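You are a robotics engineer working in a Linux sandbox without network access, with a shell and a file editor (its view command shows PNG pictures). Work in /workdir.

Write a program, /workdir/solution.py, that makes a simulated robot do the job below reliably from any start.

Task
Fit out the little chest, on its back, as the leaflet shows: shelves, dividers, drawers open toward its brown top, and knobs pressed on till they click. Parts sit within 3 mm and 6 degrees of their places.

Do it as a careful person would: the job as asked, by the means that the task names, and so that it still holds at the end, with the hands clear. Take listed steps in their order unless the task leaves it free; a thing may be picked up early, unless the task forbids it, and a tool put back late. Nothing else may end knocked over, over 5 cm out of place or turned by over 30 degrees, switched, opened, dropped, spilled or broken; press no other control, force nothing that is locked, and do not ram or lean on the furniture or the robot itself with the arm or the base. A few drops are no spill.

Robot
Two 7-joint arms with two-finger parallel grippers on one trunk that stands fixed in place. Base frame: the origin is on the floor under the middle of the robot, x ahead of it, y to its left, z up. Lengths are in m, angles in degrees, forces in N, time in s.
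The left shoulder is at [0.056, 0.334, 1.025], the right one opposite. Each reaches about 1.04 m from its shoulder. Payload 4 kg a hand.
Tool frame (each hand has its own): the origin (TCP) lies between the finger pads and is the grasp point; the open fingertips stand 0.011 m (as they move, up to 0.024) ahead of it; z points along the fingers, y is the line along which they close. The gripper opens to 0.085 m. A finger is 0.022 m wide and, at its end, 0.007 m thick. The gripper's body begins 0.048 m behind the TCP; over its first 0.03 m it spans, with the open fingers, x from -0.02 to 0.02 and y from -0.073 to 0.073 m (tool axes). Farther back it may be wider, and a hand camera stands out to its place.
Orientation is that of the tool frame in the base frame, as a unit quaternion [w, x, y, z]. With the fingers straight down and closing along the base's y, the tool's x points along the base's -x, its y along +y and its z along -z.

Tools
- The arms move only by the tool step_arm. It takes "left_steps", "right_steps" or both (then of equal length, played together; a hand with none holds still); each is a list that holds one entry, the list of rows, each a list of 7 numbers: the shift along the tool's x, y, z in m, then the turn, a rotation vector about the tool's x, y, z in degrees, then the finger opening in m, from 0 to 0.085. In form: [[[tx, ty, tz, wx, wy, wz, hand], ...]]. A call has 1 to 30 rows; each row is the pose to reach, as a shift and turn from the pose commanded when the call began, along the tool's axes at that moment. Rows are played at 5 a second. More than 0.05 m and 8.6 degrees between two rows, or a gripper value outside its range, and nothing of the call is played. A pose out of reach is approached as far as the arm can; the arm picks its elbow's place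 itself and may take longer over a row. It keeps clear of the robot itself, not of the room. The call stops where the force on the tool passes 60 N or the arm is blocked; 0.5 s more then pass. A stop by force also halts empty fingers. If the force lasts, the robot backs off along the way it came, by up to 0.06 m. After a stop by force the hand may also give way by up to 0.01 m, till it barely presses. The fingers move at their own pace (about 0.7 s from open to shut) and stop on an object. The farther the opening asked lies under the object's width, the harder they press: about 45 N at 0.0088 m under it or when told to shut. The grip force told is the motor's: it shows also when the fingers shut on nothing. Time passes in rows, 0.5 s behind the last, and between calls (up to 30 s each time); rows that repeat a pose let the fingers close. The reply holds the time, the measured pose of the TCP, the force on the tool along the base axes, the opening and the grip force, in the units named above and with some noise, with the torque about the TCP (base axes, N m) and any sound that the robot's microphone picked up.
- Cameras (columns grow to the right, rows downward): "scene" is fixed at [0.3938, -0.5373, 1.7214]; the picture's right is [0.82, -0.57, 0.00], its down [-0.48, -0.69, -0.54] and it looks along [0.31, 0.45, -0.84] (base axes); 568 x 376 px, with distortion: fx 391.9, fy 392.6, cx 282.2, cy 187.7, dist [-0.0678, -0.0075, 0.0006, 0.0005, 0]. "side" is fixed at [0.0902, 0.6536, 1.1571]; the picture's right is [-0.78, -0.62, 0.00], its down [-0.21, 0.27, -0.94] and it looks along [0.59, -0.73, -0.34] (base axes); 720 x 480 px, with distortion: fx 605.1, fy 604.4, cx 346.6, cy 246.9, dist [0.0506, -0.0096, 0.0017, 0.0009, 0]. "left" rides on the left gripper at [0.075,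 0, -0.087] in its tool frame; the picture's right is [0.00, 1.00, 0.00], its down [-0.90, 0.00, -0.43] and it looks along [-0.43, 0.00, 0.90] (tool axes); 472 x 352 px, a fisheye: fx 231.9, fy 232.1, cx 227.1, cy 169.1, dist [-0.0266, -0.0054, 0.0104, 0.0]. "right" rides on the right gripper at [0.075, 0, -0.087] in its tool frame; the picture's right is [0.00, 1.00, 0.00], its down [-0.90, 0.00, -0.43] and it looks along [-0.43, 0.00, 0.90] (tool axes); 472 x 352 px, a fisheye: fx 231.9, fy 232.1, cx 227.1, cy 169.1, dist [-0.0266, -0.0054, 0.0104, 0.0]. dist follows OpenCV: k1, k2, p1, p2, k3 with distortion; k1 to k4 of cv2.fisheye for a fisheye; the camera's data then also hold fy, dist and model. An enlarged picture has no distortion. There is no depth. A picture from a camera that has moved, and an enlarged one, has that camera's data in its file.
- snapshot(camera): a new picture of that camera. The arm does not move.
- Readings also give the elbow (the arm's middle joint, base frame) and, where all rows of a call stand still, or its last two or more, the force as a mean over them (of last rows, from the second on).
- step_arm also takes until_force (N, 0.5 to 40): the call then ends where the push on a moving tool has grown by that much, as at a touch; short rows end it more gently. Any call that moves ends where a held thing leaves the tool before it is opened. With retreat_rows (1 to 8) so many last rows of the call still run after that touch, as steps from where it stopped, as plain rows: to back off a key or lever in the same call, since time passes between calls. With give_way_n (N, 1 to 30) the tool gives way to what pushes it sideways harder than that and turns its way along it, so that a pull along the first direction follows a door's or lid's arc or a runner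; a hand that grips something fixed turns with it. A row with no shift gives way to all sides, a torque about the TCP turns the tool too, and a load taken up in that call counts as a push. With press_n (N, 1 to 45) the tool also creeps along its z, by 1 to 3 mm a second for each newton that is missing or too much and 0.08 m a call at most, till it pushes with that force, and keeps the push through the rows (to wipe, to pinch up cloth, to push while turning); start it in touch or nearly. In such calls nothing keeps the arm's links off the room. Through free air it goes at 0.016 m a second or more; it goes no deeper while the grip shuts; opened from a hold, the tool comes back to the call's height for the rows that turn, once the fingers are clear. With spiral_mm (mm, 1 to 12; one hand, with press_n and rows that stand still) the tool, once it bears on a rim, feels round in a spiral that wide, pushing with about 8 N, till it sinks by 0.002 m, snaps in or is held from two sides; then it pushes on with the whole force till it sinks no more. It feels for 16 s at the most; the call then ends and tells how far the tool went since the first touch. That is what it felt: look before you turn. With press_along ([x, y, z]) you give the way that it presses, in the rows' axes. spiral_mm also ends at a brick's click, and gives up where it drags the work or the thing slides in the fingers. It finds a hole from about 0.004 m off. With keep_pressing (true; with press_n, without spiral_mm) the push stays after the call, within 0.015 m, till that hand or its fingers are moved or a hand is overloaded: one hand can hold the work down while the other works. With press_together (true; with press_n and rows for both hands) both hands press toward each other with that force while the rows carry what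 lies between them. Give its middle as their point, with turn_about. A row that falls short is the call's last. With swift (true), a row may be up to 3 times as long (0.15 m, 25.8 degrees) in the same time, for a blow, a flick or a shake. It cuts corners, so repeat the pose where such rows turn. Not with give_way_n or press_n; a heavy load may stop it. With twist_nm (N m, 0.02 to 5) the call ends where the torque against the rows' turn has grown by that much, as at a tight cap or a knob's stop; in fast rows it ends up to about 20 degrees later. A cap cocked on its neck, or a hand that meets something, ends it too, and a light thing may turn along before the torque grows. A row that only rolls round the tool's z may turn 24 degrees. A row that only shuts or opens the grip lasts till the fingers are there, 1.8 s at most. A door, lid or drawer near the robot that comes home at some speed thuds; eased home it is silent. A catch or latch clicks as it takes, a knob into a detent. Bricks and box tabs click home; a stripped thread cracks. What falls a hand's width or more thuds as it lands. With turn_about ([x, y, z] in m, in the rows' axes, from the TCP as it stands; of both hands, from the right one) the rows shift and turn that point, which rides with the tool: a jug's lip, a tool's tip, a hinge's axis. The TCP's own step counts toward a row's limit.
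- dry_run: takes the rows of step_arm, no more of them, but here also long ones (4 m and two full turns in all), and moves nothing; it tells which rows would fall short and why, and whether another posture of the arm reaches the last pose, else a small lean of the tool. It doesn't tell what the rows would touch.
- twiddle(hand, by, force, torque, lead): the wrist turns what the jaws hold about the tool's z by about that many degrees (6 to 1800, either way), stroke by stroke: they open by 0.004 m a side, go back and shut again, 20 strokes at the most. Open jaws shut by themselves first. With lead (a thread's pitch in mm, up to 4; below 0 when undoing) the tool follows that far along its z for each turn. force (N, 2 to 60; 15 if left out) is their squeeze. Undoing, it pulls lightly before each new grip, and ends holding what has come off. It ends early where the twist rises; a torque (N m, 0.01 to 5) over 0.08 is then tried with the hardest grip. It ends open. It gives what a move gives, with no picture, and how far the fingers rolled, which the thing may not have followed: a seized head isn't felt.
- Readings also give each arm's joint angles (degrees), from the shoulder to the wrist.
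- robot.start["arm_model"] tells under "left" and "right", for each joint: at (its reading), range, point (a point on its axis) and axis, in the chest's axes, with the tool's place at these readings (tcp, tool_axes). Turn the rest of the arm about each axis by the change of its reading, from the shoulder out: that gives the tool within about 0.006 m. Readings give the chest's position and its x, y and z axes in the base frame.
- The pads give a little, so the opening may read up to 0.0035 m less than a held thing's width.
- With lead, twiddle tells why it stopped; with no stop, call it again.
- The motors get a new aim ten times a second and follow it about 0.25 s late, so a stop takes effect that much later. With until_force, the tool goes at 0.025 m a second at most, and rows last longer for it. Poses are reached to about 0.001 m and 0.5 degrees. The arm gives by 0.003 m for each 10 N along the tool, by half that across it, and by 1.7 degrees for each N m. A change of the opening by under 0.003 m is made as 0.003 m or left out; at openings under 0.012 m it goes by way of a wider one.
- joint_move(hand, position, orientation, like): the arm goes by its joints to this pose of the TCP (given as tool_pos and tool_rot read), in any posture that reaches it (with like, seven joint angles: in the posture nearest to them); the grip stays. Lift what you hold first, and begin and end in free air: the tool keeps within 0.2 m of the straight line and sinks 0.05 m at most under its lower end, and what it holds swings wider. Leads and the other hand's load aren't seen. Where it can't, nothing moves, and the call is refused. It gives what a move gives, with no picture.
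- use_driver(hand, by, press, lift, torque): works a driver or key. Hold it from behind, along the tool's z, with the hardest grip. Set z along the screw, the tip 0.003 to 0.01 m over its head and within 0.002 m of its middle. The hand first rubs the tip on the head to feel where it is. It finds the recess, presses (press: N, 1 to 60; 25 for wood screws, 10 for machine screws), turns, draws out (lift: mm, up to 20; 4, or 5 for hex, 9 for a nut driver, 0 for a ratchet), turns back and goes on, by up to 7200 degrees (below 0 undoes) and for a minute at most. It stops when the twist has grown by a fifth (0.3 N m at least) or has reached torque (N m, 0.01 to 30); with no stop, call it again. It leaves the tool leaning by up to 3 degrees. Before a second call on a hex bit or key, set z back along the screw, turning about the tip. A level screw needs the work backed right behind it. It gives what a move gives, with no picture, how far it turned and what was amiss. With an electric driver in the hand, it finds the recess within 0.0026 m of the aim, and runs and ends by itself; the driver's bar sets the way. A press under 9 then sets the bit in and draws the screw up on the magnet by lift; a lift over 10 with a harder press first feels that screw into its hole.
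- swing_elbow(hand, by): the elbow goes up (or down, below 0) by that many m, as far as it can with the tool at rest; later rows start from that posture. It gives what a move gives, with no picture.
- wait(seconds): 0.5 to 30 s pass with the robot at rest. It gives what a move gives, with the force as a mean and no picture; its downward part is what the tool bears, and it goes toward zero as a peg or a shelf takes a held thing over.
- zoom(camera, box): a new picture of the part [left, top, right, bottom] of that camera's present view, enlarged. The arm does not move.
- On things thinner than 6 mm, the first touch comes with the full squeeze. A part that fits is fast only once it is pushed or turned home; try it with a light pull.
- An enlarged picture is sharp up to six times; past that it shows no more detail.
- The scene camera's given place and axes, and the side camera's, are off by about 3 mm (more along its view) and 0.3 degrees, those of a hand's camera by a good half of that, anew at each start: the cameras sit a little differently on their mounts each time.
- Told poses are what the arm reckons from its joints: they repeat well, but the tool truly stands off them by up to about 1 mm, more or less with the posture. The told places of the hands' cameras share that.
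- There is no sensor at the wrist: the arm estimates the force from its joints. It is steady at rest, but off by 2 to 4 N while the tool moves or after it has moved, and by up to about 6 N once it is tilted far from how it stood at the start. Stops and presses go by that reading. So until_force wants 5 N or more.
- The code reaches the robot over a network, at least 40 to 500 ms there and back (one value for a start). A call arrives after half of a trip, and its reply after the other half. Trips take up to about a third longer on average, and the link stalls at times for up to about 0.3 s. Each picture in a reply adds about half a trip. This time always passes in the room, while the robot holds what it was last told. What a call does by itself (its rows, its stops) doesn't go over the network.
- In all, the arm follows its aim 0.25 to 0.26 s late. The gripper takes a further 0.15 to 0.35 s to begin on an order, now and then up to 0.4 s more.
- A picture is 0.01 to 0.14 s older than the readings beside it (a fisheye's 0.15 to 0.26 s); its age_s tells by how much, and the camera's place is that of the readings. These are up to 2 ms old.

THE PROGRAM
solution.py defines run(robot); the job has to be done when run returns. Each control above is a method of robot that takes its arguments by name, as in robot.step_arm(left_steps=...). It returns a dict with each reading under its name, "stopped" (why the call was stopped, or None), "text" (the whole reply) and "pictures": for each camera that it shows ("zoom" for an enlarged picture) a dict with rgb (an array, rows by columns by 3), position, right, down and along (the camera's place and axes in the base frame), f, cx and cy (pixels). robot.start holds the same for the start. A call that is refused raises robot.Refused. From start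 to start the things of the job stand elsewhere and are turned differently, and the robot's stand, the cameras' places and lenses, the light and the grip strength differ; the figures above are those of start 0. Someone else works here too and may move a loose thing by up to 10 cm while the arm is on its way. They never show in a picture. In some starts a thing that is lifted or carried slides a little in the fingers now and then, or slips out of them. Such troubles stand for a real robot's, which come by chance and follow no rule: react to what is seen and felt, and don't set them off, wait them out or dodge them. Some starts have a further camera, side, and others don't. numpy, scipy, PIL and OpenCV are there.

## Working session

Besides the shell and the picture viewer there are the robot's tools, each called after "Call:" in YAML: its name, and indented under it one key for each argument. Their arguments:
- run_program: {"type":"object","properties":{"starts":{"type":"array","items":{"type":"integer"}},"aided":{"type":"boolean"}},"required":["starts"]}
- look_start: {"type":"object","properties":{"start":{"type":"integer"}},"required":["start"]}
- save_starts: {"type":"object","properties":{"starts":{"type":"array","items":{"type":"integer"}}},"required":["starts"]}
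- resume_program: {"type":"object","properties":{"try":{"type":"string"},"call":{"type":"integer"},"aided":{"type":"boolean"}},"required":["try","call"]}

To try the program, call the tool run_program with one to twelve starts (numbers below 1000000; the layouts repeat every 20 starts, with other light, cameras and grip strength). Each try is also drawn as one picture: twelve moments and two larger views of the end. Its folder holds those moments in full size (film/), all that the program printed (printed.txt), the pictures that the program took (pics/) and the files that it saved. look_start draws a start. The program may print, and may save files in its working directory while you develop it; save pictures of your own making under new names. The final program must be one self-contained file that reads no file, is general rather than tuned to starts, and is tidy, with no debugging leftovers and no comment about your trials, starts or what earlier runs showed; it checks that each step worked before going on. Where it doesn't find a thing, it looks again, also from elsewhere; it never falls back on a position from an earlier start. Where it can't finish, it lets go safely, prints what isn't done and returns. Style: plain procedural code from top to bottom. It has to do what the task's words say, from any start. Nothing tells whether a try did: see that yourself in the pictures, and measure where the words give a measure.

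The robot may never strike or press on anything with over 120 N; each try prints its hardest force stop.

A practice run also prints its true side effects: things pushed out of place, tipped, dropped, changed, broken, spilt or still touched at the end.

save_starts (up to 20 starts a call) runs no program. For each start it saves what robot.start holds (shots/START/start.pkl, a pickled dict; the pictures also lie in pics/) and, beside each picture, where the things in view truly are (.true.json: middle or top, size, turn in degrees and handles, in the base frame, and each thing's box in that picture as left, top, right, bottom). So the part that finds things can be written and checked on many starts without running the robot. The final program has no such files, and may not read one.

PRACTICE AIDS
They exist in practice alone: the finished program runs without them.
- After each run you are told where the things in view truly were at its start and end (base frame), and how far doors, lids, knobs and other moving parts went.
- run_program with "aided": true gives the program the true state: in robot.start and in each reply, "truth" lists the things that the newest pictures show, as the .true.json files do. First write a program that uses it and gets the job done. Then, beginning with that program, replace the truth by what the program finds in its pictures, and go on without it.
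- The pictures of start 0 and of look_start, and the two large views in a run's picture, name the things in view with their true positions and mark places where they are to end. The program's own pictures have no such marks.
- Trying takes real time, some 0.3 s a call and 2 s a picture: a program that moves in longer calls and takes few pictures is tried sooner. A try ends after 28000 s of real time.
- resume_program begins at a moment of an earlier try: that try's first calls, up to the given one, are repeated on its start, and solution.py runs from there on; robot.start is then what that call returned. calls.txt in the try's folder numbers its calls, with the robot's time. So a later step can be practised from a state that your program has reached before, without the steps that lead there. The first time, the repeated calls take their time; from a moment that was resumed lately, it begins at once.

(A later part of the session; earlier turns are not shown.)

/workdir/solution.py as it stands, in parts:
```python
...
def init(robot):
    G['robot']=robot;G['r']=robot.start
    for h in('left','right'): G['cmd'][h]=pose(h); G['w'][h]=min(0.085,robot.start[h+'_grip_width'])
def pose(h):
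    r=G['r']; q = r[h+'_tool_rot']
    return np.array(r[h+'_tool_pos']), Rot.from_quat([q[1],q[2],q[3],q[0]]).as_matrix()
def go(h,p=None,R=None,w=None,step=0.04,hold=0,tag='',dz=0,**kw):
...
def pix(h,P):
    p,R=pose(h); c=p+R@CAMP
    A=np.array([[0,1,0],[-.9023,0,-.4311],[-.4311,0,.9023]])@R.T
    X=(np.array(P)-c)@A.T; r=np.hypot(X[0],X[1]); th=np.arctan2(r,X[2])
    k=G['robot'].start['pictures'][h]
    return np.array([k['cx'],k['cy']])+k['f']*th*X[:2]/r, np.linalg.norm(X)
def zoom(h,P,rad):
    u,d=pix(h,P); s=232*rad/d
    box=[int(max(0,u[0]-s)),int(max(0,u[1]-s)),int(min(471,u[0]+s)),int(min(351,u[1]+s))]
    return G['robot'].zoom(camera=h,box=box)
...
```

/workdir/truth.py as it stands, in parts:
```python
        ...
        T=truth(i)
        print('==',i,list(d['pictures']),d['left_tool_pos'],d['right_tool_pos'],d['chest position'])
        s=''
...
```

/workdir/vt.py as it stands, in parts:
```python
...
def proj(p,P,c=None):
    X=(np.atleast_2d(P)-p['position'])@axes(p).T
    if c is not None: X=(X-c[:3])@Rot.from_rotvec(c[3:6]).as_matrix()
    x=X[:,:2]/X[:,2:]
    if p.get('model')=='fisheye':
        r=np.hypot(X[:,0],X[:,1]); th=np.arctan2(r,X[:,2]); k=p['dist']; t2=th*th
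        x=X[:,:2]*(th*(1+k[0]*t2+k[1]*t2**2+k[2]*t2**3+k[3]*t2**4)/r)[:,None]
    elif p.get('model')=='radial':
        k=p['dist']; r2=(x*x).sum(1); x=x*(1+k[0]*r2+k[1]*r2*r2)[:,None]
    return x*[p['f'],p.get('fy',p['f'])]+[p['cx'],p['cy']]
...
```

```bash
mkdir -p /workdir/src; cd /workdir; cat > src/a_head.py <<'E'
"""Fit out the little chest as its leaflet shows: shelves, dividers, drawers, knobs.

Poses are 4 x 4 matrices in the base frame, lengths are in m, angles in degrees.
The chest's frame lies in the middle of its rim, x toward the brown top, z up.
A part's frame lies in its middle, z up as it sits in the chest; a drawer is open toward its +y.
"""
from types import SimpleNamespace

import cv2
import numpy as np
from scipy.spatial.transform import Rotation

X, Y, Z = np.eye(3)
HANDS = ("left", "right")

# The arms and hands.
UPPER_ARM, FOREARM, WRIST, STRETCH = 0.4208, 0.3144, 0.3095, 0.718
FULL_OPEN = 0.085
DOWN = np.diag([-1.0, 1.0, -1.0])

# The chest (half sizes) and the surfaces under it, from its rim.
INNER, OUTER, GROOVE_END, GROOVE, DEPTH = (0.0705, 0.081), (0.0815, 0.092), 0.086, 0.0034, 0.050
MAT_Z, TABLE_Z = -0.0615, -0.0705
MAT = ((-0.156, -0.42), (0.164, 0.42))
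BENCH = ((-0.19, -0.60), (0.35, 0.50))
NOMINAL_RIM = 0.83

# The parts, and the leaflet's steps: kind, colour, size, place in the chest.
PLATE, WALL, PEG_RADIUS, PEG_HEIGHT = 0.010, 0.004, 0.003, 0.008
HEAD_RADIUS, HEAD_HEIGHT, STEM_RADIUS = 0.009, 0.007, 0.0073
SHELF, DIVIDER, KNOB = (0.169, 0.006, 0.050), (0.042, 0.006, 0.056), (0.018, 0.018, 0.018)
SHELF_PLACES = [(0.0245, 0.0), (-0.0245, 0.0)]
DIVIDER_PLACES = [(0.049, -0.028), (0.049, 0.028), (0.0, 0.0)]
DRAWER_STEPS = [
    [("red", 0.049, (0.049, 0.056)), ("yellow", 0.049, (0.049, 0.0)), ("blue", 0.049, (0.049, -0.056))],
    [("green", 0.077, (0.0, 0.042)), ("pink", 0.077, (0.0, -0.042)), ("purple", 0.159, (-0.049, 0.0))],
]

S = SimpleNamespace()


# ---------------------------------------------------------------- geometry

def unit(v):
    return v / np.maximum(np.linalg.norm(v, axis=-1, keepdims=True), 1e-12)


def dot(a, b):
    return (a * b).sum(-1)


def turn(vector):
    """Rotation matrices for rotation vectors in degrees."""
    vector = np.asarray(vector, float)
    return Rotation.from_rotvec(vector.reshape(-1, 3), degrees=True).as_matrix().reshape(vector.shape + (3,))


def turn_of(R):
    """Rotation vectors in degrees for rotation matrices."""
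    return Rotation.from_matrix(R.reshape(-1, 3, 3)).as_rotvec(degrees=True).reshape(R.shape[:-1])


def about(axis, angles):
    return turn(np.multiply.outer(angles, axis))


def frame(position=(0, 0, 0), R=np.eye(3)):
    position = np.asarray(position, float)
    T = np.zeros(np.broadcast_shapes(position.shape[:-1], R.shape[:-2]) + (4, 4))
    T[..., :3, :3], T[..., :3, 3], T[..., 3, 3] = R, position, 1
    return T


def inverse(T):
    R = np.swapaxes(T[..., :3, :3], -1, -2)
    return frame(-(R @ T[..., :3, 3:])[..., 0], R)


def carry(T, points):
    """Points given in the frame T, in the frame that T is given in."""
    return points @ np.swapaxes(T[..., :3, :3], -1, -2) + T[..., None, :3, 3]


def shifted(T, by):
    return frame(T[..., :3, 3] + by, T[..., :3, :3])


def raised(T, by):
    return shifted(T, np.multiply.outer(by, Z))


def turned(T, vector, centre):
    R = turn(vector)
    return frame(centre + (R @ (T[..., :3, 3] - centre)[..., None])[..., 0], R @ T[..., :3, :3])


def apart(A, B):
    """Distance and angle between poses."""
    trace = (A[..., :3, :3] * B[..., :3, :3]).sum((-1, -2))
    return np.linalg.norm(A[..., :3, 3] - B[..., :3, 3], axis=-1), np.degrees(np.arccos(np.clip((trace - 1) / 2, -1, 1)))


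def between(A, B, share):
    share = np.asarray(share, float)[..., None]
    R = turn(share * turn_of(B[:3, :3] @ A[:3, :3].T)) @ A[:3, :3]
    return frame(A[:3, 3] + share * (B[:3, 3] - A[:3, 3]), R)


def grid(*ranges):
    return np.stack(np.meshgrid(*ranges, indexing="ij"), -1).reshape(-1, len(ranges))


def box(low, high, T=np.eye(4)):
    """A box as its pose and half sizes."""
    low, high = np.array(low, float), np.array(high, float)
    return T @ frame((low + high) / 2), np.abs(high - low) / 2


def skin(boxes, spacing):
    """Points on the surface of boxes."""
    points = []
    for T, half in boxes:
        inside = grid(*[np.linspace(-h, h, int(np.ceil(2 * h / spacing)) + 1) for h in half])
        points.append(carry(T, inside[(np.abs(inside) > half - 1e-9).any(1)]))
    return np.concatenate(points)


def gap(points, boxes, most=0.05):
    """The least distance of each cloud of points (..., n, 3) from the boxes, negative inside."""
    least = np.full(points.shape[:-2], most)
    if not points.size:
        return least
    low, high = points.min(-2), points.max(-2)
    for T, half in boxes:
        reach = np.abs(T[:3, :3]) @ half + most
        near = ((low < T[:3, 3] + reach) & (high > T[:3, 3] - reach)).all(-1)
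        if near.any():
            out = np.abs((points[near] - T[:3, 3]) @ T[:3, :3]) - half
            distance = np.sqrt((np.maximum(out, 0) ** 2).sum(-1)) + np.minimum(out.max(-1), 0)
            least[near] = np.minimum(least[near], distance.min(-1))
    return least


def hidden(eye, points, boxes, grow=0.0):
    """Which points the boxes hide from the eye."""
    covered = np.zeros(points.shape[:-1], bool)
    for T, half in boxes:
        start, ray = (eye - T[:3, 3]) @ T[:3, :3], (points - eye) @ T[:3, :3]
        ray = np.where(np.abs(ray) < 1e-9, 1e-9, ray)
        a, b = (-half - grow - start) / ray, (half + grow - start) / ray
        enter, leave = np.minimum(a, b).max(-1), np.maximum(a, b).min(-1)
        covered |= (enter < leave) & (enter > 0) & (enter < 0.99)
    return covered


# ---------------------------------------------------------------- what stands in the way

def fingertip(opening):
    """How far the fingertips stand ahead of the TCP."""
    return np.sqrt(0.05715 ** 2 - (opening / 2 - 0.0054) ** 2) - 0.0325


def finger_boxes(opening):
    tip, inner = fingertip(opening), opening / 2
    return [box((-0.011, side * inner, tip - 0.038), (0.011, side * (inner + thick), tip - short))
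            for side in (-1, 1) for thick, short in ((0.0075, 0), (0.014, 0.014))]


def body_boxes(opening):
    tip, inner = fingertip(opening), opening / 2
    boxes = [box((-0.02, -0.04, -0.08), (0.02, 0.04, -0.048)),
             box((-0.04, -0.042, -0.16), (0.04, 0.042, -0.08)),
             box((-0.057, -0.02, -0.122), (-0.04, 0.02, -0.082)),
             box((0.04, -0.047, -0.166), (0.08, 0.047, -0.136))]
    for side in (-1, 1):
        boxes.append(box((-0.02, side * (inner + 0.002), tip - 0.058), (0.02, side * min(inner + 0.033, 0.073), tip - 0.038)))
        boxes.append(box((-0.02, side * 0.005, -0.08), (0.02, side * min(inner + 0.058, 0.073), tip - 0.058)))
    return boxes


def hand_points(opening):
    """Points on the hand, its camera and the wrist, in the tool's frame."""
    camera = box((0.066, -0.016, -0.116), (0.099, 0.016, -0.08))
    wrist = box((-0.04, -0.04, -0.35), (0.04, 0.04, -0.19))
    return np.concatenate([skin(finger_boxes(opening), 0.012), skin(body_boxes(opening) + [camera], 0.04),
                           skin([wrist], 0.08)])


def chest_boxes(T):
    """The chest's walls, back, brown top and feet, and the battens that hold it."""
    boxes = [box((-OUTER[0], -OUTER[1], MAT_Z), (OUTER[0], OUTER[1], -DEPTH), T),
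             box((OUTER[0], -0.098, MAT_Z), (OUTER[0] + 0.007, 0.098, 0.002), T),
             box((-0.096, -0.052, MAT_Z), (0.102, 0.052, MAT_Z + 0.012), T),
             box((-0.05, -0.106, MAT_Z), (0.05, 0.106, MAT_Z + 0.012), T)]
    for side in (-1, 1):
        boxes.append(box((side * INNER[0], -OUTER[1], MAT_Z), (side * OUTER[0], OUTER[1], 0), T))
        boxes.append(box((-OUTER[0], side * INNER[1], MAT_Z), (OUTER[0], side * OUTER[1], 0), T))
        boxes.append(box((-0.104, side * 0.06, MAT_Z), (-OUTER[0], side * 0.084, -0.004), T))
    return boxes


def ground_boxes():
    return [box(MAT[0] + (TABLE_Z,), MAT[1] + (MAT_Z,), S.bench), box((-0.18, -0.62, -0.2), (0.6, 1.0, TABLE_Z), S.bench)]


def room_boxes():
    """The leaflet, the oven, the crockery and the wall round the bench."""
    easel = S.bench @ frame((0.21, 0, TABLE_Z), about(Y, 33))
    return [box((0, -0.1, 0), (0.1, 0.335, 0.32), easel),
            box((0.33, -0.48, TABLE_Z), (0.7, -0.11, 0.19), S.bench),
            box((0.23, 0.335, TABLE_Z), (0.7, 0.9, 0.03), S.bench),
            box((-1.0, -0.9, -0.8), (1.0, -0.615, 1.0), S.bench)]


def part_boxes(part, pose):
    boxes = [(pose, part.half)]
    if part.kind == "drawer":
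        top = part.half[2]
        boxes.append(box((-PEG_RADIUS, -PEG_RADIUS, top), (PEG_RADIUS, PEG_RADIUS, top + PEG_HEIGHT), pose))
    return boxes


def loose_boxes(but=None):
    held = [load.part for load in S.load.values() if load]
    return [b for part in S.parts if part.pose is not None and part is not but and not any(part is h for h in held)
            for b in part_boxes(part, part.pose)]


def obstacles(but=None):
    """Everything that stands on the bench, without the bench itself."""
    if S.chest is None:
        return []
    return chest_boxes(S.chest) + room_boxes() + S.racks + loose_boxes(but)


# ---------------------------------------------------------------- the arms

def posture(hand, T):
    """Stretch, forearm direction and wrist angles of the arm at tool poses, with the elbow up."""
    arm = T[..., :3, 3] - WRIST * T[..., :3, 2] - S.shoulder[hand]
    stretch = np.linalg.norm(arm, axis=-1)
    way = unit(arm)
    up = unit(Z - way * way[..., 2:])
    along = np.minimum((stretch ** 2 + UPPER_ARM ** 2 - FOREARM ** 2) / (2 * stretch), UPPER_ARM)
    height = np.sqrt(np.maximum(UPPER_ARM ** 2 - along ** 2, 0))
    forearm = unit(arm - way * along[..., None] - up * height[..., None])
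    across = np.cross(way, up)
    bend = np.degrees(np.arccos(np.clip(dot(forearm, T[..., :3, 2]), -1, 1)))
    twist = np.degrees(np.arctan2(dot(across, T[..., :3, 2]), dot(np.cross(forearm, across), T[..., :3, 2])))
    roll = np.degrees(np.arctan2(dot(forearm, T[..., :3, 1]), dot(forearm, T[..., :3, 0])))
    return SimpleNamespace(stretch=stretch, forearm=forearm, bend=bend, twist=twist, roll=roll)


def strain(hand, T):
    """How awkward tool poses are for the arm; infinite where it can't take them."""
    arm = posture(hand, T)
    lean = np.degrees(np.arccos(np.clip(-T[..., 2, 2], -1, 1)))
    possible = ((arm.stretch > 0.3) & (arm.stretch < STRETCH) & (arm.bend > 22) & (arm.bend < 111)
                & (np.abs(arm.twist) < 100) & (np.abs(arm.roll) < 152) & (lean < 72))
    cost = (lean / 35) ** 2 + (arm.roll / 150) ** 4 + np.maximum(arm.stretch - 0.69, 0) * 20 + np.maximum(40 - arm.bend, 0) / 20
    return np.where(possible, cost, np.inf)


def within_reach(hand, poses):
    """The poses, with the tool leaning outward where the arm is too short for them."""
    for _ in range(4):
        excess = np.maximum(posture(hand, poses).stretch - STRETCH - 0.002, 0)
        axis = unit(np.cross(poses[..., :3, 2], poses[..., :3, 3] - S.shoulder[hand]))
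        poses = turned(poses, axis * np.degrees(excess / WRIST)[..., None], poses[..., :3, 3])
    return poses


def tool(hand):
    w, x, y, z = S.reading[hand + "_tool_rot"]
    return frame(S.reading[hand + "_tool_pos"], Rotation.from_quat([x, y, z, w]).as_matrix())


def straight(start, goal, step=0.04, swing=7.5):
    distance, angle = apart(start, goal)
    count = int(max(distance / step, angle / swing)) + 1
    return list(between(start, goal, np.arange(1, count + 1) / count))


def sweep(hand, start, goal):
    """A dense way between two poses on which the wrist turns the way round that its joint allows."""
    share = np.linspace(0, 1, 80)[:, None]
    z = unit(start[:3, 2] + share * (goal[:3, 2] - start[:3, 2]))
    poses = frame(start[:3, 3] + share * (goal[:3, 3] - start[:3, 3]), np.stack([z, z, z], -1))
    forearm = posture(hand, poses).forearm
    first, last = posture(hand, start).roll, posture(hand, goal).roll
    roll = np.radians(first + share * (last - first))
    outward = unit(forearm - z * dot(forearm, z)[:, None])
    x = outward * np.cos(roll) - np.cross(z, outward) * np.sin(roll)
    return frame(poses[:, :3, 3], np.stack([x, np.cross(z, x), z], -1))


def thinned(poses):
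    """As few of the dense poses as the limits of a row allow."""
    kept = [poses[0]]
    for before, pose in zip(poses, poses[1:]):
        distance, angle = apart(kept[-1], pose)
        if (distance > 0.046 or angle > 8.0) and apart(kept[-1], before)[0] + apart(kept[-1], before)[1] > 1e-3:
            kept += straight(kept[-1], before, 0.047, 8.2)
    return kept[1:] + straight(kept[-1], poses[-1], 0.047, 8.2)


def play(hand, poses, opening=None, touching=False, **options):
    """Move the tool through the poses; False if the arm was stopped on the way."""
    if opening is not None:
        S.opening[hand] = float(np.clip(opening, 0, FULL_OPEN))
    for first in range(0, len(poses), 30):
        steps = inverse(S.aim[hand]) @ np.array(poses[first:first + 30])
        rows = np.c_[steps[:, :3, 3], turn_of(steps[:, :3, :3]), np.full(len(steps), S.opening[hand])]
        S.reading = S.robot.step_arm(**{hand + "_steps": [rows.tolist()]}, **options)
        aim = poses[first:first + 30][-1]
        distance, angle = apart(aim, tool(hand))
        log_move(hand, aim, len(rows), touching, options)  #DBG
        if S.reading["stopped"]:
            S.aim[hand] = tool(hand)
            return False
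        if touching:
            S.aim[hand] = aim
        else:
            S.aim[hand] = between(aim, tool(hand), 0.35 if distance < 0.0016 and angle < 0.8 else 1.0)
            if distance > 0.01 or angle > 5:
                return False
    return True


def move(hand, goal, opening=None, step=0.04, rest=0, **options):
    """Move the tool in a straight line and stay there for some rows."""
    return play(hand, straight(S.aim[hand], goal, step) + [goal] * rest, opening, **options)


def grip(hand, opening, touching=True):
    """Set the fingers' opening and tell the width that they reached."""
    play(hand, [S.aim[hand]], opening, touching)
    return S.reading[hand + "_grip_width"]


def route(hand, goal, opening):
    """Poses up, across and down to the goal, crossing just high enough to clear everything."""
    start, load = S.aim[hand], S.load[hand]
    points = hand_points(max(opening, S.reading[hand + "_grip_width"]))
    if load:
        points = np.concatenate([points, carry(load.hold, skin([(np.eye(4), load.part.half)], 0.02))])
    boxes = obstacles() + (ground_boxes() if S.chest is not None else [])
    low = min(start[2, 3], goal[2, 3])
    best = None
    for height in low + np.arange(0, 0.22, 0.015):
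        first, last = raised(start, max(height - start[2, 3], 0)), raised(goal, max(height - goal[2, 3], 0))
        across = within_reach(hand, sweep(hand, first, last))
        room = gap(carry(across[::3], points), boxes).min()
        if best is None or room > best[0] + 0.002:
            best = room, first, across, last
        if room > 0.016:
            break
    _, first, across, last = best
    up, down = (within_reach(hand, between(a, b, np.linspace(0, 1, 12))) for a, b in ((start, first), (last, goal)))
    rows = thinned(np.concatenate([[start], up])) if first[2, 3] > start[2, 3] else []
    rows += thinned(np.concatenate([rows[-1:] or [start], across]))
    if last[2, 3] > goal[2, 3]:
        rows += thinned(np.concatenate([rows[-1:], down]))
    return rows


def lift_elbow(hand):
    """Keep the elbow up, away from the wall and the trunk."""
    wrist = S.aim[hand][:3, 3] - WRIST * S.aim[hand][:3, 2]
    sideways = unit(np.cross(Z, wrist - S.shoulder[hand]))
    if abs(dot(np.array(S.reading[hand + "_elbow"]) - S.shoulder[hand], sideways)) > 0.09:
        S.reading = S.robot.swing_elbow(hand=hand, by=0.1)
        log_move(hand, S.aim[hand], 0, False, {"swing": 1})  #DBG
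        S.aim[hand] = tool(hand)


def rest_pose(hand):
    side = 1 if hand == "left" else -1
    return frame((0.42, side * 0.37, 1.04), about(Z, side * 100) @ DOWN)


def make_room(hand, goal):
    """Send the other arm to its own side if it is near the way."""
    other = HANDS[hand == "left"]
    side = 1 if other == "left" else -1
    own = max(side * S.aim[hand][1, 3], side * goal[1, 3], side * (goal[1, 3] - WRIST * goal[1, 2]))
    theirs = min(side * S.aim[other][1, 3], side * (S.aim[other][1, 3] - WRIST * S.aim[other][1, 2]))
    if theirs - own < 0.27 and apart(S.aim[other], rest_pose(other))[0] > 0.02:
        play(other, route(other, rest_pose(other), S.opening[other]))


def travel(hand, goal, opening=None, rest=1):
    """Take the tool to a pose in free air; False if it didn't get there."""
    make_room(hand, goal)
    for _ in range(3):
        lift_elbow(hand)
        rows = route(hand, goal, S.opening[hand] if opening is None else opening)
        if play(hand, rows + rows[-1:] * rest, opening):
            return True
        if S.load[hand] and not holding(hand):
            return False
    return False


def holding(hand):
    """Whether the fingers still have their load between them."""
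    load = S.load[hand]
    return load is not None and abs(S.reading[hand + "_grip_width"] - load.width) < 0.004


def wake(robot):
    S.robot, S.reading = robot, robot.start
    S.aim = {hand: tool(hand) for hand in HANDS}
    S.opening = {hand: FULL_OPEN for hand in HANDS}
    S.load = {hand: None for hand in HANDS}
    trunk = np.array(robot.start["chest position"])
    S.shoulder = {hand: trunk + robot.start["arm_model"][hand]["point"][1] for hand in HANDS}
    S.lens = {hand: robot.start["pictures"][hand] for hand in HANDS}
    S.mount = {hand: inverse(tool(hand)) @ told_camera(S.lens[hand]) for hand in HANDS}
    S.mount_error = {hand: np.eye(4) for hand in HANDS}
    S.balance = {hand: np.ones(3) for hand in HANDS}
    S.chest, S.bench, S.parts, S.racks = None, None, [], []


# ---------------------------------------------------------------- taking pictures

def told_camera(picture):
    u, _, v = np.linalg.svd(np.array([picture["right"], picture["down"], picture["along"]]).T)
    return frame(picture["position"], u @ v)


def picture(hand, points):
    """An enlarged picture from a hand's camera that takes in the points."""
    lens = S.lens[hand]
    local = carry(inverse(tool(hand) @ S.mount[hand]), np.asarray(points))
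    radius = np.maximum(np.hypot(local[:, 0], local[:, 1]), 1e-9)
    pixels = local[:, :2] * (lens["f"] * np.arctan2(radius, local[:, 2]) / radius)[:, None] + (lens["cx"], lens["cy"])
    rows, columns = lens["rgb"].shape[:2]
    limit = 0.72 * lens["f"]
    least, most = (max(lens["cx"] - limit, 0), 0), (min(lens["cx"] + limit, columns - 1), min(lens["cy"] + 0.62 * lens["f"], rows - 1))
    low = np.clip(pixels.min(0), least, np.subtract(most, 60))
    high = np.clip(pixels.max(0), low + 60, most)
    shot = S.robot.zoom(camera=hand, box=[int(v) for v in (*low, *high)])["pictures"]["zoom"]
    view = SimpleNamespace(hand=hand, rgb=np.asarray(shot["rgb"]), told=told_camera(shot), f=shot["f"], tool=tool(hand),
                           centre=np.array([shot["cx"], shot["cy"]]), opening=S.reading[hand + "_grip_width"], maps={})
    log_view(view)  #DBG
    return view


def ball(centre, radius):
    return np.asarray(centre) + radius * unit(grid(*[(-1.0, 0.0, 1.0)] * 3))


def lookout(hands, point, distance, toward=Z, roll=None):
    """A hand and its pose from which the camera sees the point from about the direction given."""
    angles = grid(np.arange(0, 360, 15), np.arange(-40, 61, 10), (-30, -15, 0, 15, 30))
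    R = about(Z, angles[:, 0]) @ DOWN @ about(X, angles[:, 2]) @ about(Y, angles[:, 1])
    boxes = obstacles() + (ground_boxes() if S.chest is not None else [])
    best = None
    for hand in hands:
        sight = R @ S.mount[hand][:3, :3] @ unit(np.array([0, -0.25, 1]))
        poses = frame(point - distance * sight - R @ S.mount[hand][:3, 3], R)
        wrist = posture(hand, poses).roll
        effort = np.maximum(np.abs(wrist - posture(hand, S.aim[hand]).roll) / 200, apart(poses, S.aim[hand])[0])
        cost = 0.3 * strain(hand, poses) + effort + (np.degrees(np.arccos(np.clip(-sight @ unit(toward), -1, 1))) / 14) ** 2
        if roll is not None:
            cost += ((wrist - roll) / 25) ** 2
        order = np.argsort(cost)[:120]
        eyes = (poses[order] @ S.mount[hand])[:, :3, 3]
        walls = [b for b in boxes if gap(point[None], [b]) > 0.025]
        cost = cost[order] + 4 * np.array([hidden(eye, point, walls) for eye in eyes])
        cost[gap(carry(poses[order], hand_points(FULL_OPEN)), boxes) < 0.025] = np.inf
        if np.isfinite(cost.min()) and (best is None or cost.min() < best[0]):
            best = cost.min(), hand, poses[order[cost.argmin()]]
    return best and best[1:]


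def look(hands, point, radius, distance, toward=Z, roll=None):
    """Go and take a picture of the point's surroundings; None if no hand can."""
    for scale in (1.0, 1.3, 1.7):
        found = lookout([hand for hand in hands if not S.load[hand]], point, distance * scale, toward, roll)
        if found:
            travel(*found, opening=FULL_OPEN, rest=2)
            return picture(found[0], ball(point, radius))
    return None
E
cat > src/z_debug.py <<'E'


# ---- development aids
import pickle, time
np.set_printoptions(suppress=True, linewidth=220)
VIEWS = []
CPU = [time.process_time()]
def log(*a):
    print("[%6.1f c%5.1f]" % (S.reading.get("time", 0) if hasattr(S, "reading") else 0, time.process_time() - CPU[0]), *a, flush=True)
def pstr(T):
    return "None" if T is None else "%s %s" % (np.round(T[:3, 3] * 1000, 1), np.round(Rotation.from_matrix(T[:3, :3]).as_euler("xyz", degrees=True), 1))
def log_move(hand, aim, n, touching, options):
    r = S.reading; T = tool(hand)
    extra = [l for l in r["text"].split("\n") if not l.startswith(("left_", "right_", "time", "chest", "left joints", "right joints", "stops so"))]
    q = r[hand + "_joint angles"]
    log("   .", hand[0], "n%d" % n, np.round(T[:3, 3], 3), "err", np.round((T[:3, 3] - aim[:3, 3]) * 1000, 1), "%.1f" % apart(T, aim)[1], "F", r[hand + "_force"],
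        "w%.1f" % (1000 * r[hand + "_grip_width"]), "q", [int(q[i]) for i in (2, 3, 4, 5, 6)], "ey%.2f" % r[hand + "_elbow"][1], "T" if touching else "", options or "", extra or "")
def log_view(view):
    view.n = len(VIEWS)
    VIEWS.append(dict({k: v for k, v in vars(view).items() if k not in ("maps", "rgb")}))
    log("   . view", view.n, view.hand, "f%.0f" % view.f)
    with open("views.pkl", "wb") as f:
        pickle.dump(dict(views=VIEWS, mount=S.mount, shoulder=S.shoulder, mount_error=S.mount_error, balance=S.balance, chest=S.chest), f)
E
cat src/a_head.py src/z_debug.py > solution.py; cat >> solution.py <<'E'
def run(robot):
    wake(robot)
    T=robot.start['truth']; T=T['things'] if isinstance(T,dict) else T
    d=[t['centre'] for t in T if t['name']=='chest divider']
    C=frame((d[0][0]-0.0093,min(x[1] for x in d)-0.145,0.8305))
    at=lambda *p: carry(C,np.array([p]))[0]
    look(['right'],np.array([0.66,-0.30,0.78]),0.27,0.42,unit(np.array([-.3,0,1])))
    look(['left'],np.array([0.63,0.0,0.80]),0.24,0.40,unit(np.array([-.3,0.1,1])))
    S.chest=S.bench=C
    look(['left'],at(0,0,-.01),0.13,0.27,roll=130)
    look(['left'],at(0,0.27,-.05),0.2,0.34,unit(np.array([-.1,-.35,1])))
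    look(['left'],at(0,0,-.01),0.13,0.27,roll=-20)
    look(['left'],at(0,0.27,-.05),0.2,0.34,unit(np.array([-.3,.3,1])))
    look(['right'],at(0,0,-.01),0.13,0.27,roll=-130)
    look(['right'],at(0.05,-0.3,-.05),0.26,0.40,unit(np.array([0,.3,1])))
    look(['right'],at(0,0,-.01),0.13,0.27,roll=20)
    look(['right'],at(0.05,-0.33,-.05),0.26,0.40,unit(np.array([-.15,-.25,1])))
    for t in T:
        if 'little' in t['name']:
            S.parts.append(SimpleNamespace(kind='drawer',half=np.array(t['size'])/2,pose=frame(t['centre'],about(Z,t['yaw']))))
    for t in T:
        p=np.array(t['centre']); h=['left' if p[1]>C[1,3] else 'right']
        if 'little' in t['name']:
            y=about(Z,t['yaw'])@Y
            for s in (1,-1):
                log(t['name'],s); look(h,p,max(t['size'])/2+0.04,0.2+t['size'][0]/2,unit(Z+0.7*s*y))
        if 'knob' in t['name'] and (t['tilt'] or p[2]<0.775 or p[1]<C[1,3]):
            log('knob'); look(h,p,0.04,0.19,unit(Z-0.4*X))
E
```

```text
(no output)
```

Call:
run_program:
  starts: [17,16,11,12]
  aided: true

```text
start 17: the program ran to its end; ended at 110 s after 54 calls; force stops 0; side effects: none; picture: runs/006_start17/film.png
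truly, at the start (base frame, m): chest shelf middle [0.715, 0.145, 0.794], turned -90.0 degrees; chest shelf middle [0.765, 0.145, 0.794], turned -90.0 degrees; chest divider middle [0.64, 0.135, 0.797], turned -90.0 degrees; chest divider middle [0.64, 0.09, 0.797], turned -90.0 degrees; chest divider middle [0.64, 0.045, 0.797], turned -90.0 degrees; red little drawer middle [0.515, -0.378, 0.803], turned -175.0 degrees; yellow little drawer middle [0.563, 0.101, 0.803], turned 67.0 degrees; blue little drawer middle [0.665, -0.27, 0.803], turned 0.0 degrees; green little drawer middle [0.672, -0.5, 0.803], turned -30.0 degrees; pink little drawer middle [0.57, -0.285, 0.803], turned -90.0 degrees; purple little drawer middle [0.781, -0.322, 0.803], turned -99.0 degrees; drawer knob middle [0.661, -0.423, 0.778], turned 180.0 degrees; drawer knob middle [0.74, -0.432, 0.778], turned 38.0 degrees; drawer knob middle [0.525, 0.258, 0.778], turned 169.0 degrees; drawer knob middle [0.589, 0.248, 0.778], turned -61.0 degrees; drawer knob middle [0.515, 0.039, 0.778], turned 12.0 degrees
truly, at the end (base frame, m): chest shelf middle [0.715, 0.145, 0.794], turned -90.0 degrees; chest shelf middle [0.765, 0.145, 0.794], turned -90.0 degrees; chest divider middle [0.64, 0.135, 0.797], turned -90.0 degrees; chest divider middle [0.64, 0.09, 0.797], turned -90.0 degrees; chest divider middle [0.64, 0.045, 0.797], turned -90.0 degrees; red little drawer middle [0.515, -0.378, 0.803], turned -175.0 degrees; yellow little drawer middle [0.563, 0.101, 0.803], turned 67.0 degrees; blue little drawer middle [0.665, -0.27, 0.803], turned 0.0 degrees; green little drawer middle [0.672, -0.5, 0.803], turned -30.0 degrees; pink little drawer middle [0.57, -0.285, 0.803], turned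 -90.0 degrees; purple little drawer middle [0.781, -0.322, 0.803], turned -99.0 degrees; drawer knob middle [0.661, -0.423, 0.778], turned 180.0 degrees; drawer knob middle [0.74, -0.432, 0.778], turned 38.0 degrees; drawer knob middle [0.525, 0.258, 0.778], turned 169.0 degrees; drawer knob middle [0.589, 0.248, 0.778], turned -61.0 degrees; drawer knob middle [0.515, 0.039, 0.778], turned 12.0 degrees
33, 1, 107, -9] ey0.20   
[  64.3 c  1.0]    . view 13 left f629
[  64.3 c  1.0] blue little drawer 1
[  67.4 c  1.0]    . l n10 [0.42 0.37 1.04] err [-0.3  0.3  0.3] 0.3 F [1.3, -2.3, -1.8] w85.1 q [-30, 97, 5, 73, 80] ey0.38   
[  69.8 c  1.0]    . r n9 [ 0.664 -0.252  0.937] err [-0.1  0.3 -1.2] 0.4 F [3.6, -2.1, -0.1] w85.1 q [-23, 50, 36, 89, 61] ey-0.29   
[  69.8 c  1.0]    . view 14 right f606
[  69.8 c  1.0] blue little drawer -1
[  73.9 c  1.1]    . r n16 [ 0.609 -0.344  0.903] err [ 0.1 -0.7 -0. ] 0.3 F [3.0, 0.4, 0.2] w85.1 q [-36, 87, -13, 50, 33] ey-0.53   
[  73.9 c  1.1]    . view 15 right f612
[  73.9 c  1.1] green little drawer 1
[  76.0 c  1.2]    . r n0 [ 0.609 -0.344  0.903] err [-0.  -0.3 -0.1] 0.2 F [2.2, 0.3, 2.1] w85.1 q [-8, 87, -36, 57, 50] ey-0.45  {'swing': 1} ['right hand out of reach, approached as far as the arm can: row 1']
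[  79.0 c  1.2]    . r n12 [ 0.662 -0.454  0.945] err [-0.8  0.3 -0.2] 0.4 F [0.7, -1.2, 0.2] w85.1 q [13, 55, 14, 79, 42] ey-0.30   
[  79.0 c  1.2]    . view 16 right f598
[  79.0 c  1.2] green little drawer -1
[  83.7 c  1.3]    . r n19 [ 0.595 -0.514  0.931] err [-0.6 -0.7  0.1] 0.3 F [2.9, -0.2, 0.3] w85.1 q [11, 93, -44, 49, 2] ey-0.43   
[  83.7 c  1.3]    . view 17 right f612
[  83.7 c  1.3] pink little drawer 1
[  87.1 c  1.3]    . r n13 [ 0.595 -0.284  0.95 ] err [-0.4 -0.  -0.3] 0.2 F [1.3, -0.6, 0.9] w85.1 q [6, 46, -5, 102, -1] ey-0.30   
[  87.1 c  1.3]    . view 18 right f609
[  87.1 c  1.3] pink little drawer -1
[  92.5 c  1.4]    . r n22 [ 0.528 -0.306  0.945] err [0.1 0.1 0.5] 0.4 F [3.2, -1.6, -1.3] w85.1 q [-32, 116, 20, 25, 126] ey-0.39   
[  92.5 c  1.4]    . view 19 right f609
[  92.5 c  1.4] purple little drawer 1
[  97.7 c  1.5]    . r n22 [ 0.744 -0.379  0.979] err [0.4 0.5 0.4] 0.4 F [0.4, 1.3, 0.8] w85.1 q [-4, 28, -14, 91, 24] ey-0.41   
[  97.7 c  1.5]    . view 20 right f425
[  97.7 c  1.5] purple little drawer -1
[ 101.7 c  1.6]    . r n16 [ 0.694 -0.364  0.965] err [-0.2  0.3  0.1] 0.1 F [3.3, -0.1, 0.9] w85.1 q [-24, 87, 4, 32, 108] ey-0.43   
[ 101.7 c  1.6]    . view 21 right f424
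[ 101.7 c  1.6] knob
[ 103.8 c  1.6]    . r n6 [ 0.645 -0.465  0.874] err [ 0.2  0.2 -0.1] 0.2 F [2.3, -0.7, -0.1] w85.1 q [-20, 83, 8, 43, 114] ey-0.47   
[ 103.8 c  1.7]    . view 22 right f1061
[ 103.8 c  1.7] knob
[ 110.2 c  1.7]    . r n28 [ 0.689 -0.383  0.856] err [-0.   0.1 -0.2] 0.2 F [2.3, -0.8, 0.0] w85.1 q [36, 91, -31, 29, -37] ey-0.23   
[ 110.2 c  1.7]    . view 23 right f1041

start 16: the program ran to its end; ended at 117 s after 54 calls; force stops 0; side effects: none; picture: runs/006_start16/film.png
truly, at the start (base frame, m): chest shelf middle [0.665, 0.145, 0.794], turned -90.0 degrees; chest shelf middle [0.715, 0.145, 0.794], turned -90.0 degrees; chest divider middle [0.59, 0.135, 0.797], turned -90.0 degrees; chest divider middle [0.59, 0.09, 0.797], turned -90.0 degrees; chest divider middle [0.59, 0.045, 0.797], turned -90.0 degrees; red little drawer middle [0.57, -0.585, 0.781], turned -14.0 degrees; yellow little drawer middle [0.496, 0.243, 0.803], turned -48.0 degrees; blue little drawer middle [0.615, -0.27, 0.803], turned 0.0 degrees; green little drawer middle [0.446, -0.498, 0.803], turned -28.0 degrees; pink little drawer middle [0.52, -0.285, 0.803], turned -90.0 degrees; purple little drawer middle [0.752, -0.353, 0.803], turned -118.0 degrees; drawer knob middle [0.661, -0.51, 0.778], turned 67.0 degrees; drawer knob middle [0.652, -0.383, 0.778], turned 11.0 degrees; drawer knob middle [0.423, 0.178, 0.778], turned -77.0 degrees; drawer knob middle [0.617, 0.211, 0.778], turned -133.0 degrees; drawer knob middle [0.438, 0.125, 0.778], turned 118.0 degrees
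truly, at the end (base frame, m): chest shelf middle [0.665, 0.145, 0.794], turned -90.0 degrees; chest shelf middle [0.715, 0.145, 0.794], turned -90.0 degrees; chest divider middle [0.59, 0.135, 0.797], turned -90.0 degrees; chest divider middle [0.59, 0.09, 0.797], turned -90.0 degrees; chest divider middle [0.59, 0.045, 0.797], turned -90.0 degrees; red little drawer middle [0.57, -0.585, 0.781], turned -14.0 degrees; yellow little drawer middle [0.496, 0.243, 0.803], turned -48.0 degrees; blue little drawer middle [0.615, -0.27, 0.803], turned 0.0 degrees; green little drawer middle [0.446, -0.498, 0.803], turned -28.0 degrees; pink little drawer middle [0.52, -0.285, 0.803], turned -90.0 degrees; purple little drawer middle [0.752, -0.353, 0.803], turned -118.0 degrees; drawer knob middle [0.661, -0.51, 0.778], turned 67.0 degrees; drawer knob middle [0.652, -0.383, 0.778], turned 11.0 degrees; drawer knob middle [0.423, 0.178, 0.778], turned -77.0 degrees; drawer knob middle [0.617, 0.211, 0.778], turned -133.0 degrees; drawer knob middle [0.438, 0.125, 0.778], turned 118.0 degrees
 0.934] err [0.1 0.2 0.1] 0.2 F [-0.3, 0.0, 0.4] w85.1 q [-6, 122, 37, 34, 61] ey0.30   
[  66.1 c  1.0]    . view 13 left f612
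[  66.1 c  1.0] blue little drawer 1
[  71.8 c  1.1]    . r n23 [ 0.594 -0.237  0.933] err [ 0.5 -0.2 -0.3] 0.3 F [0.4, -0.2, -0.6] w85.1 q [0, 71, 24, 76, 25] ey-0.23   
[  71.8 c  1.1]    . view 14 right f604
[  71.8 c  1.1] blue little drawer -1
[  76.3 c  1.1]    . r n15 [ 0.57  -0.326  0.919] err [0.4 0.  0.3] 0.2 F [1.4, -0.1, -1.4] w85.1 q [-8, 91, -30, 58, 17] ey-0.43   
[  76.3 c  1.1]    . view 15 right f611
[  76.3 c  1.1] green little drawer 1
[  80.5 c  1.2]    . r n15 [ 0.458 -0.476  0.95 ] err [-0.5 -0.1 -0.2] 0.1 F [1.2, -0.4, -1.7] w85.1 q [-6, 94, 22, 69, 55] ey-0.37   
[  80.5 c  1.2]    . view 16 right f629
[  80.5 c  1.2] green little drawer -1
[  85.8 c  1.3]    . r n21 [ 0.369 -0.511  0.93 ] err [ 0.   0.  -0.1] 0.3 F [0.9, -0.2, 0.2] w85.1 q [7, 124, -44, 49, 29] ey-0.41   
[  85.8 c  1.3]    . view 17 right f611
[  85.8 c  1.3] pink little drawer 1
[  89.5 c  1.4]    . r n13 [ 0.546 -0.285  0.95 ] err [ 0.4  0.1 -0.1] 0.1 F [-0.2, -1.1, 0.3] w85.1 q [-2, 62, 0, 93, -5] ey-0.32   
[  89.5 c  1.4]    . view 18 right f609
[  89.5 c  1.4] pink little drawer -1
[  96.6 c  1.4]    . r n30 [ 0.487 -0.256  0.946] err [ 0.1 -0.3  0.2] 0.2 F [1.9, -1.1, -0.6] w85.1 q [-42, 117, 47, 41, 133] ey-0.36   
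[  98.0 c  1.4]    . r n3 [ 0.486 -0.255  0.946] err [ 0.3 -0.5  0.5] 0.2 F [0.5, -0.7, -0.3] w85.1 q [-42, 117, 47, 41, 136] ey-0.37   
[  98.0 c  1.5]    . view 19 right f627
[  98.0 c  1.5] purple little drawer 1
[ 105.1 c  1.5]    . r n30 [ 0.698 -0.38   0.98 ] err [-0.1  0.2  0. ] 0.3 F [-1.2, -0.5, -0.6] w85.1 q [-6, 49, -8, 80, 10] ey-0.41   
[ 106.9 c  1.5]    . r n5 [ 0.722 -0.395  0.984] err [-0.  -0.6  0.2] 0.1 F [-0.9, -0.4, -0.2] w85.1 q [-4, 33, -11, 91, -4] ey-0.42   
[ 106.9 c  1.5]    . view 20 right f426
[ 106.9 c  1.5] purple little drawer -1
[ 111.2 c  1.6]    . r n16 [ 0.657 -0.347  0.966] err [ 0.8 -0.1  0.6] 0.1 F [0.8, -0.6, -0.6] w85.1 q [-10, 96, 26, 31, 51] ey-0.35   
[ 111.2 c  1.6]    . view 21 right f425
[ 111.2 c  1.6] knob
[ 113.9 c  1.7]    . r n8 [ 0.597 -0.543  0.856] err [-0.8  0.4 -0.1] 0.2 F [1.2, -0.3, -0.6] w85.1 q [-28, 98, 6, 24, 71] ey-0.54   
[ 113.9 c  1.7]    . view 22 right f1006
[ 113.9 c  1.7] knob
[ 116.7 c  1.7]    . r n8 [ 0.628 -0.436  0.866] err [ 0.5 -0.  -0. ] 0.3 F [2.0, 0.7, -0.1] w85.1 q [-37, 87, 18, 42, 92] ey-0.52   
[ 116.7 c  1.7]    . view 23 right f1022

start 11: the program ran to its end; ended at 112 s after 54 calls; force stops 0; side effects: none; picture: runs/006_start11/film.png
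truly, at the start (base frame, m): chest shelf middle [0.765, 0.295, 0.794], turned -90.0 degrees; chest shelf middle [0.815, 0.295, 0.794], turned -90.0 degrees; chest divider middle [0.69, 0.285, 0.797], turned -90.0 degrees; chest divider middle [0.69, 0.24, 0.797], turned -90.0 degrees; chest divider middle [0.69, 0.195, 0.797], turned -90.0 degrees; red little drawer middle [0.623, -0.389, 0.8], turned 103.0 degrees; yellow little drawer middle [0.538, 0.194, 0.803], turned -131.0 degrees; blue little drawer middle [0.715, -0.12, 0.803], turned 0.0 degrees; green little drawer middle [0.594, -0.266, 0.803], turned -114.0 degrees; pink little drawer middle [0.719, -0.207, 0.803], turned 100.0 degrees; purple little drawer middle [0.857, -0.142, 0.802], turned 156.0 degrees; drawer knob middle [0.791, -0.319, 0.778], turned -89.0 degrees; drawer knob middle [0.839, -0.303, 0.778], turned 53.0 degrees; drawer knob middle [0.621, 0.298, 0.778], turned -59.0 degrees; drawer knob middle [0.534, 0.421, 0.778], turned -15.0 degrees; drawer knob middle [0.72, 0.343, 0.778], turned 36.0 degrees
truly, at the end (base frame, m): chest shelf middle [0.765, 0.295, 0.794], turned -90.0 degrees; chest shelf middle [0.815, 0.295, 0.794], turned -90.0 degrees; chest divider middle [0.69, 0.285, 0.797], turned -90.0 degrees; chest divider middle [0.69, 0.24, 0.797], turned -90.0 degrees; chest divider middle [0.69, 0.195, 0.797], turned -90.0 degrees; red little drawer middle [0.623, -0.389, 0.8], turned 103.0 degrees; yellow little drawer middle [0.538, 0.194, 0.803], turned -131.0 degrees; blue little drawer middle [0.715, -0.12, 0.803], turned 0.0 degrees; green little drawer middle [0.594, -0.266, 0.803], turned -114.0 degrees; pink little drawer middle [0.719, -0.207, 0.803],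 turned 100.0 degrees; purple little drawer middle [0.857, -0.142, 0.802], turned 156.0 degrees; drawer knob middle [0.791, -0.319, 0.778], turned -89.0 degrees; drawer knob middle [0.839, -0.303, 0.778], turned 53.0 degrees; drawer knob middle [0.621, 0.298, 0.778], turned -59.0 degrees; drawer knob middle [0.534, 0.421, 0.778], turned -15.0 degrees; drawer knob middle [0.72, 0.343, 0.778], turned 36.0 degrees
 73, 88] ey0.33   
[  75.5 c  1.0]    . r n10 [ 0.662 -0.075  0.92 ] err [-0.1  0.4  0. ] 0.3 F [1.0, 0.1, 0.2] w85.3 q [5, 42, 26, 85, 3] ey-0.11   
[  75.5 c  1.0]    . view 14 right f600
[  75.5 c  1.0] blue little drawer -1
[  79.7 c  1.1]    . r n16 [ 0.657 -0.162  0.919] err [ 0.2  0.2 -0. ] 0.1 F [1.1, 0.0, 1.5] w85.3 q [-12, 85, -25, 41, -17] ey-0.35   
[  79.7 c  1.1]    . view 15 right f625
[  79.7 c  1.1] green little drawer 1
[  82.2 c  1.2]    . r n8 [ 0.619 -0.303  0.946] err [-0.3  0.1  0.6] 0.1 F [-0.9, 2.7, -0.4] w85.3 q [-13, 37, -3, 105, 1] ey-0.39   
[  82.2 c  1.2]    . view 16 right f607
[  82.2 c  1.2] green little drawer -1
[  87.2 c  1.2]    . r n20 [ 0.548 -0.264  0.945] err [ 0.4 -0.6  0.2] 0.2 F [0.2, 0.7, 1.0] w85.3 q [-27, 107, 43, 42, 65] ey-0.34   
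[  87.2 c  1.2]    . view 17 right f608
[  87.2 c  1.2] pink little drawer 1
[  89.3 c  1.3]    . r n6 [ 0.668 -0.267  0.93 ] err [ 0.   0.3 -0.2] 0.1 F [0.5, 0.8, 1.9] w85.3 q [-50, 93, 34, 32, 91] ey-0.48   
[  89.3 c  1.3]    . view 18 right f620
[  89.3 c  1.3] pink little drawer -1
[  92.1 c  1.4]    . r n0 [ 0.668 -0.267  0.929] err [ 0.3  0.3 -0.2] 0.2 F [0.3, -0.6, 0.6] w85.3 q [-19, 94, -8, 27, 127] ey-0.39  {'swing': 1} ['right hand out of reach, approached as far as the arm can: row 1']
[  96.3 c  1.4]    . r n18 [ 0.693 -0.212  0.95 ] err [ 0.1  0.4 -0.4] 0.4 F [-0.2, 2.5, 0.2] w85.3 q [18, 43, -14, 86, 10] ey-0.24   
[  96.3 c  1.4]    . view 19 right f630
[  96.3 c  1.4] purple little drawer 1
[  99.5 c  1.4]    . r n11 [ 0.778 -0.195  0.964] err [-0.6 -0.4 -0.1] 0.1 F [-0.7, 0.5, 0.1] w85.3 q [19, 59, -41, 59, -28] ey-0.28   
[  99.5 c  1.5]    . view 20 right f413
[  99.5 c  1.5] purple little drawer -1
[ 103.7 c  1.5]    . r n16 [ 0.767 -0.088  0.958] err [-0.3 -0.3 -0.6] 0.1 F [0.1, -1.4, 0.3] w85.3 q [29, 32, 2, 76, 7] ey-0.11   
[ 103.7 c  1.5]    . view 21 right f427
[ 103.7 c  1.5] knob
[ 107.9 c  1.6]    . r n16 [ 0.739 -0.27   0.857] err [-0.3  0.   0.1] 0.5 F [-1.3, 1.0, 1.5] w85.3 q [40, 76, -27, 40, -54] ey-0.16   
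[ 107.9 c  1.6]    . view 22 right f1038
[ 107.9 c  1.6] knob
[ 110.2 c  1.7]    . r n0 [ 0.739 -0.27   0.857] err [-0.3 -0.5  0.5] 0.2 F [1.2, 1.4, 0.4] w85.3 q [17, 75, 2, 37, -74] ey-0.23  {'swing': 1} ['right hand out of reach, approached as far as the arm can: row 1']
[ 111.7 c  1.7]    . r n4 [ 0.777 -0.268  0.856] err [ 0.3  0.5 -0.3] 0.3 F [-0.1, 0.4, 0.9] w85.3 q [7, 70, 2, 36, -57] ey-0.27   
[ 111.7 c  1.7]    . view 23 right f1006

start 12: the program ran to its end; ended at 109 s after 53 calls; force stops 0; side effects: none; picture: runs/006_start12/film.png
truly, at the start (base frame, m): chest shelf middle [0.715, 0.245, 0.794], turned -90.0 degrees; chest shelf middle [0.765, 0.245, 0.794], turned -90.0 degrees; chest divider middle [0.64, 0.235, 0.797], turned -90.0 degrees; chest divider middle [0.64, 0.19, 0.797], turned -90.0 degrees; chest divider middle [0.64, 0.145, 0.797], turned -90.0 degrees; red little drawer middle [0.495, -0.264, 0.803], turned -155.0 degrees; yellow little drawer middle [0.593, 0.389, 0.803], turned 37.0 degrees; blue little drawer middle [0.483, -0.349, 0.803], turned -49.0 degrees; green little drawer middle [0.582, -0.392, 0.803], turned 44.0 degrees; pink little drawer middle [0.57, -0.185, 0.803], turned -90.0 degrees; purple little drawer middle [0.779, -0.197, 0.803], turned -64.0 degrees; drawer knob middle [0.699, -0.43, 0.769], turned 8.0 degrees; drawer knob middle [0.767, -0.339, 0.778], turned -176.0 degrees; drawer knob middle [0.486, 0.218, 0.778], turned -160.0 degrees; drawer knob middle [0.49, 0.363, 0.778], turned -40.0 degrees; drawer knob middle [0.591, 0.335, 0.778], turned 87.0 degrees
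truly, at the end (base frame, m): chest shelf middle [0.715, 0.245, 0.794], turned -90.0 degrees; chest shelf middle [0.765, 0.245, 0.794], turned -90.0 degrees; chest divider middle [0.64, 0.235, 0.797], turned -90.0 degrees; chest divider middle [0.64, 0.19, 0.797], turned -90.0 degrees; chest divider middle [0.64, 0.145, 0.797], turned -90.0 degrees; red little drawer middle [0.495, -0.264, 0.803], turned -155.0 degrees; yellow little drawer middle [0.593, 0.389, 0.803], turned 37.0 degrees; blue little drawer middle [0.483, -0.349, 0.803], turned -49.0 degrees; green little drawer middle [0.582, -0.392, 0.803], turned 44.0 degrees; pink little drawer middle [0.57, -0.185, 0.803], turned -90.0 degrees; purple little drawer middle [0.779, -0.197, 0.803], turned -64.0 degrees; drawer knob middle [0.699, -0.43, 0.769], turned 8.0 degrees; drawer knob middle [0.767, -0.339, 0.778], turned -176.0 degrees; drawer knob middle [0.486, 0.218, 0.778], turned -160.0 degrees; drawer knob middle [0.49, 0.363, 0.778], turned -40.0 degrees; drawer knob middle [0.591, 0.335, 0.778], turned 87.0 degrees
w little drawer -1
[  67.0 c  0.9]    . l n17 [0.602 0.375 0.938] err [ 0.1  0.3 -0.8] 0.3 F [1.4, -0.1, 0.8] w85.3 q [4, 62, 14, 84, 54] ey0.30   
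[  67.0 c  0.9]    . view 13 left f627
[  67.0 c  0.9] blue little drawer 1
[  69.8 c  1.0]    . r n9 [ 0.49  -0.312  0.934] err [-0.7 -0.4  0. ] 0.3 F [-3.2, 2.1, -1.0] w85.3 q [16, 82, 6, 80, 3] ey-0.24   
[  69.8 c  1.0]    . view 14 right f591
[  69.8 c  1.0] blue little drawer -1
[  74.8 c  1.1]    . r n20 [ 0.443 -0.356  0.934] err [-0.2 -0.1 -0. ] 0.2 F [-1.0, 1.5, -0.9] w85.3 q [30, 124, -44, 42, -45] ey-0.33   
[  74.8 c  1.1]    . view 15 right f596
[  74.8 c  1.1] green little drawer 1
[  80.2 c  1.2]    . r n22 [ 0.493 -0.35   0.916] err [0.5 0.2 0.2] 0.3 F [-2.0, 1.6, -1.0] w85.3 q [49, 128, 39, 16, -27] ey-0.20   
[  80.2 c  1.2]    . view 16 right f614
[  80.2 c  1.2] green little drawer -1
[  81.8 c  1.2]    . r n0 [ 0.493 -0.35   0.915] err [0.2 0.2 0.1] 0.2 F [0.1, 1.0, -3.2] w85.3 q [39, 128, 49, 19, -37] ey-0.22  {'swing': 1} ['right hand out of reach, approached as far as the arm can: row 1']
[  86.0 c  1.2]    . r n17 [ 0.598 -0.411  0.95 ] err [-0.4 -0.3 -0.1] 0.2 F [-2.1, 1.6, -1.4] w85.3 q [3, 50, -12, 97, -28] ey-0.41   
[  86.0 c  1.2]    . view 17 right f616
[  86.0 c  1.2] pink little drawer 1
[  88.5 c  1.3]    . r n8 [ 0.594 -0.186  0.951] err [-0.7  0.3  0.4] 0.2 F [-1.6, -1.2, 1.1] w85.3 q [-3, 40, -2, 104, -14] ey-0.27   
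[  88.5 c  1.3]    . view 18 right f608
[  88.5 c  1.3] pink little drawer -1
[  94.3 c  1.4]    . r n24 [ 0.53  -0.204  0.946] err [0.1 0.1 0.2] 0.2 F [2.4, 1.7, -2.1] w85.3 q [-33, 112, 36, 30, 97] ey-0.36   
[  94.3 c  1.4]    . view 19 right f609
[  94.3 c  1.4] purple little drawer 1
[  99.9 c  1.4]    . r n23 [ 0.728 -0.152  0.978] err [-0.  -0.1  0.2] 0.3 F [-3.0, 0.2, -2.0] w85.3 q [4, 30, 14, 88, -19] ey-0.20   
[  99.9 c  1.5]    . view 20 right f410
[  99.9 c  1.5] purple little drawer -1
[ 103.6 c  1.5]    . r n14 [ 0.682 -0.203  0.964] err [0.1 0.1 0.2] 0.2 F [-0.6, 0.3, -1.6] w85.3 q [8, 90, -13, 30, -74] ey-0.28   
[ 103.6 c  1.5]    . view 21 right f424
[ 103.6 c  1.5] knob
[ 106.4 c  1.6]    . r n9 [ 0.694 -0.384  0.864] err [-0.3  0.1 -0.2] 0.4 F [-1.5, 1.2, -0.9] w85.3 q [25, 77, -16, 47, -105] ey-0.27   
[ 106.4 c  1.6]    . view 22 right f1046
[ 106.4 c  1.6] knob
[ 108.4 c  1.7]    . r n5 [ 0.762 -0.293  0.874] err [ 0.3  0.5 -0.1] 0.2 F [-3.1, 2.6, -1.3] w85.3 q [27, 55, -16, 60, -117] ey-0.23   
[ 108.4 c  1.7]    . view 23 right f1036
```

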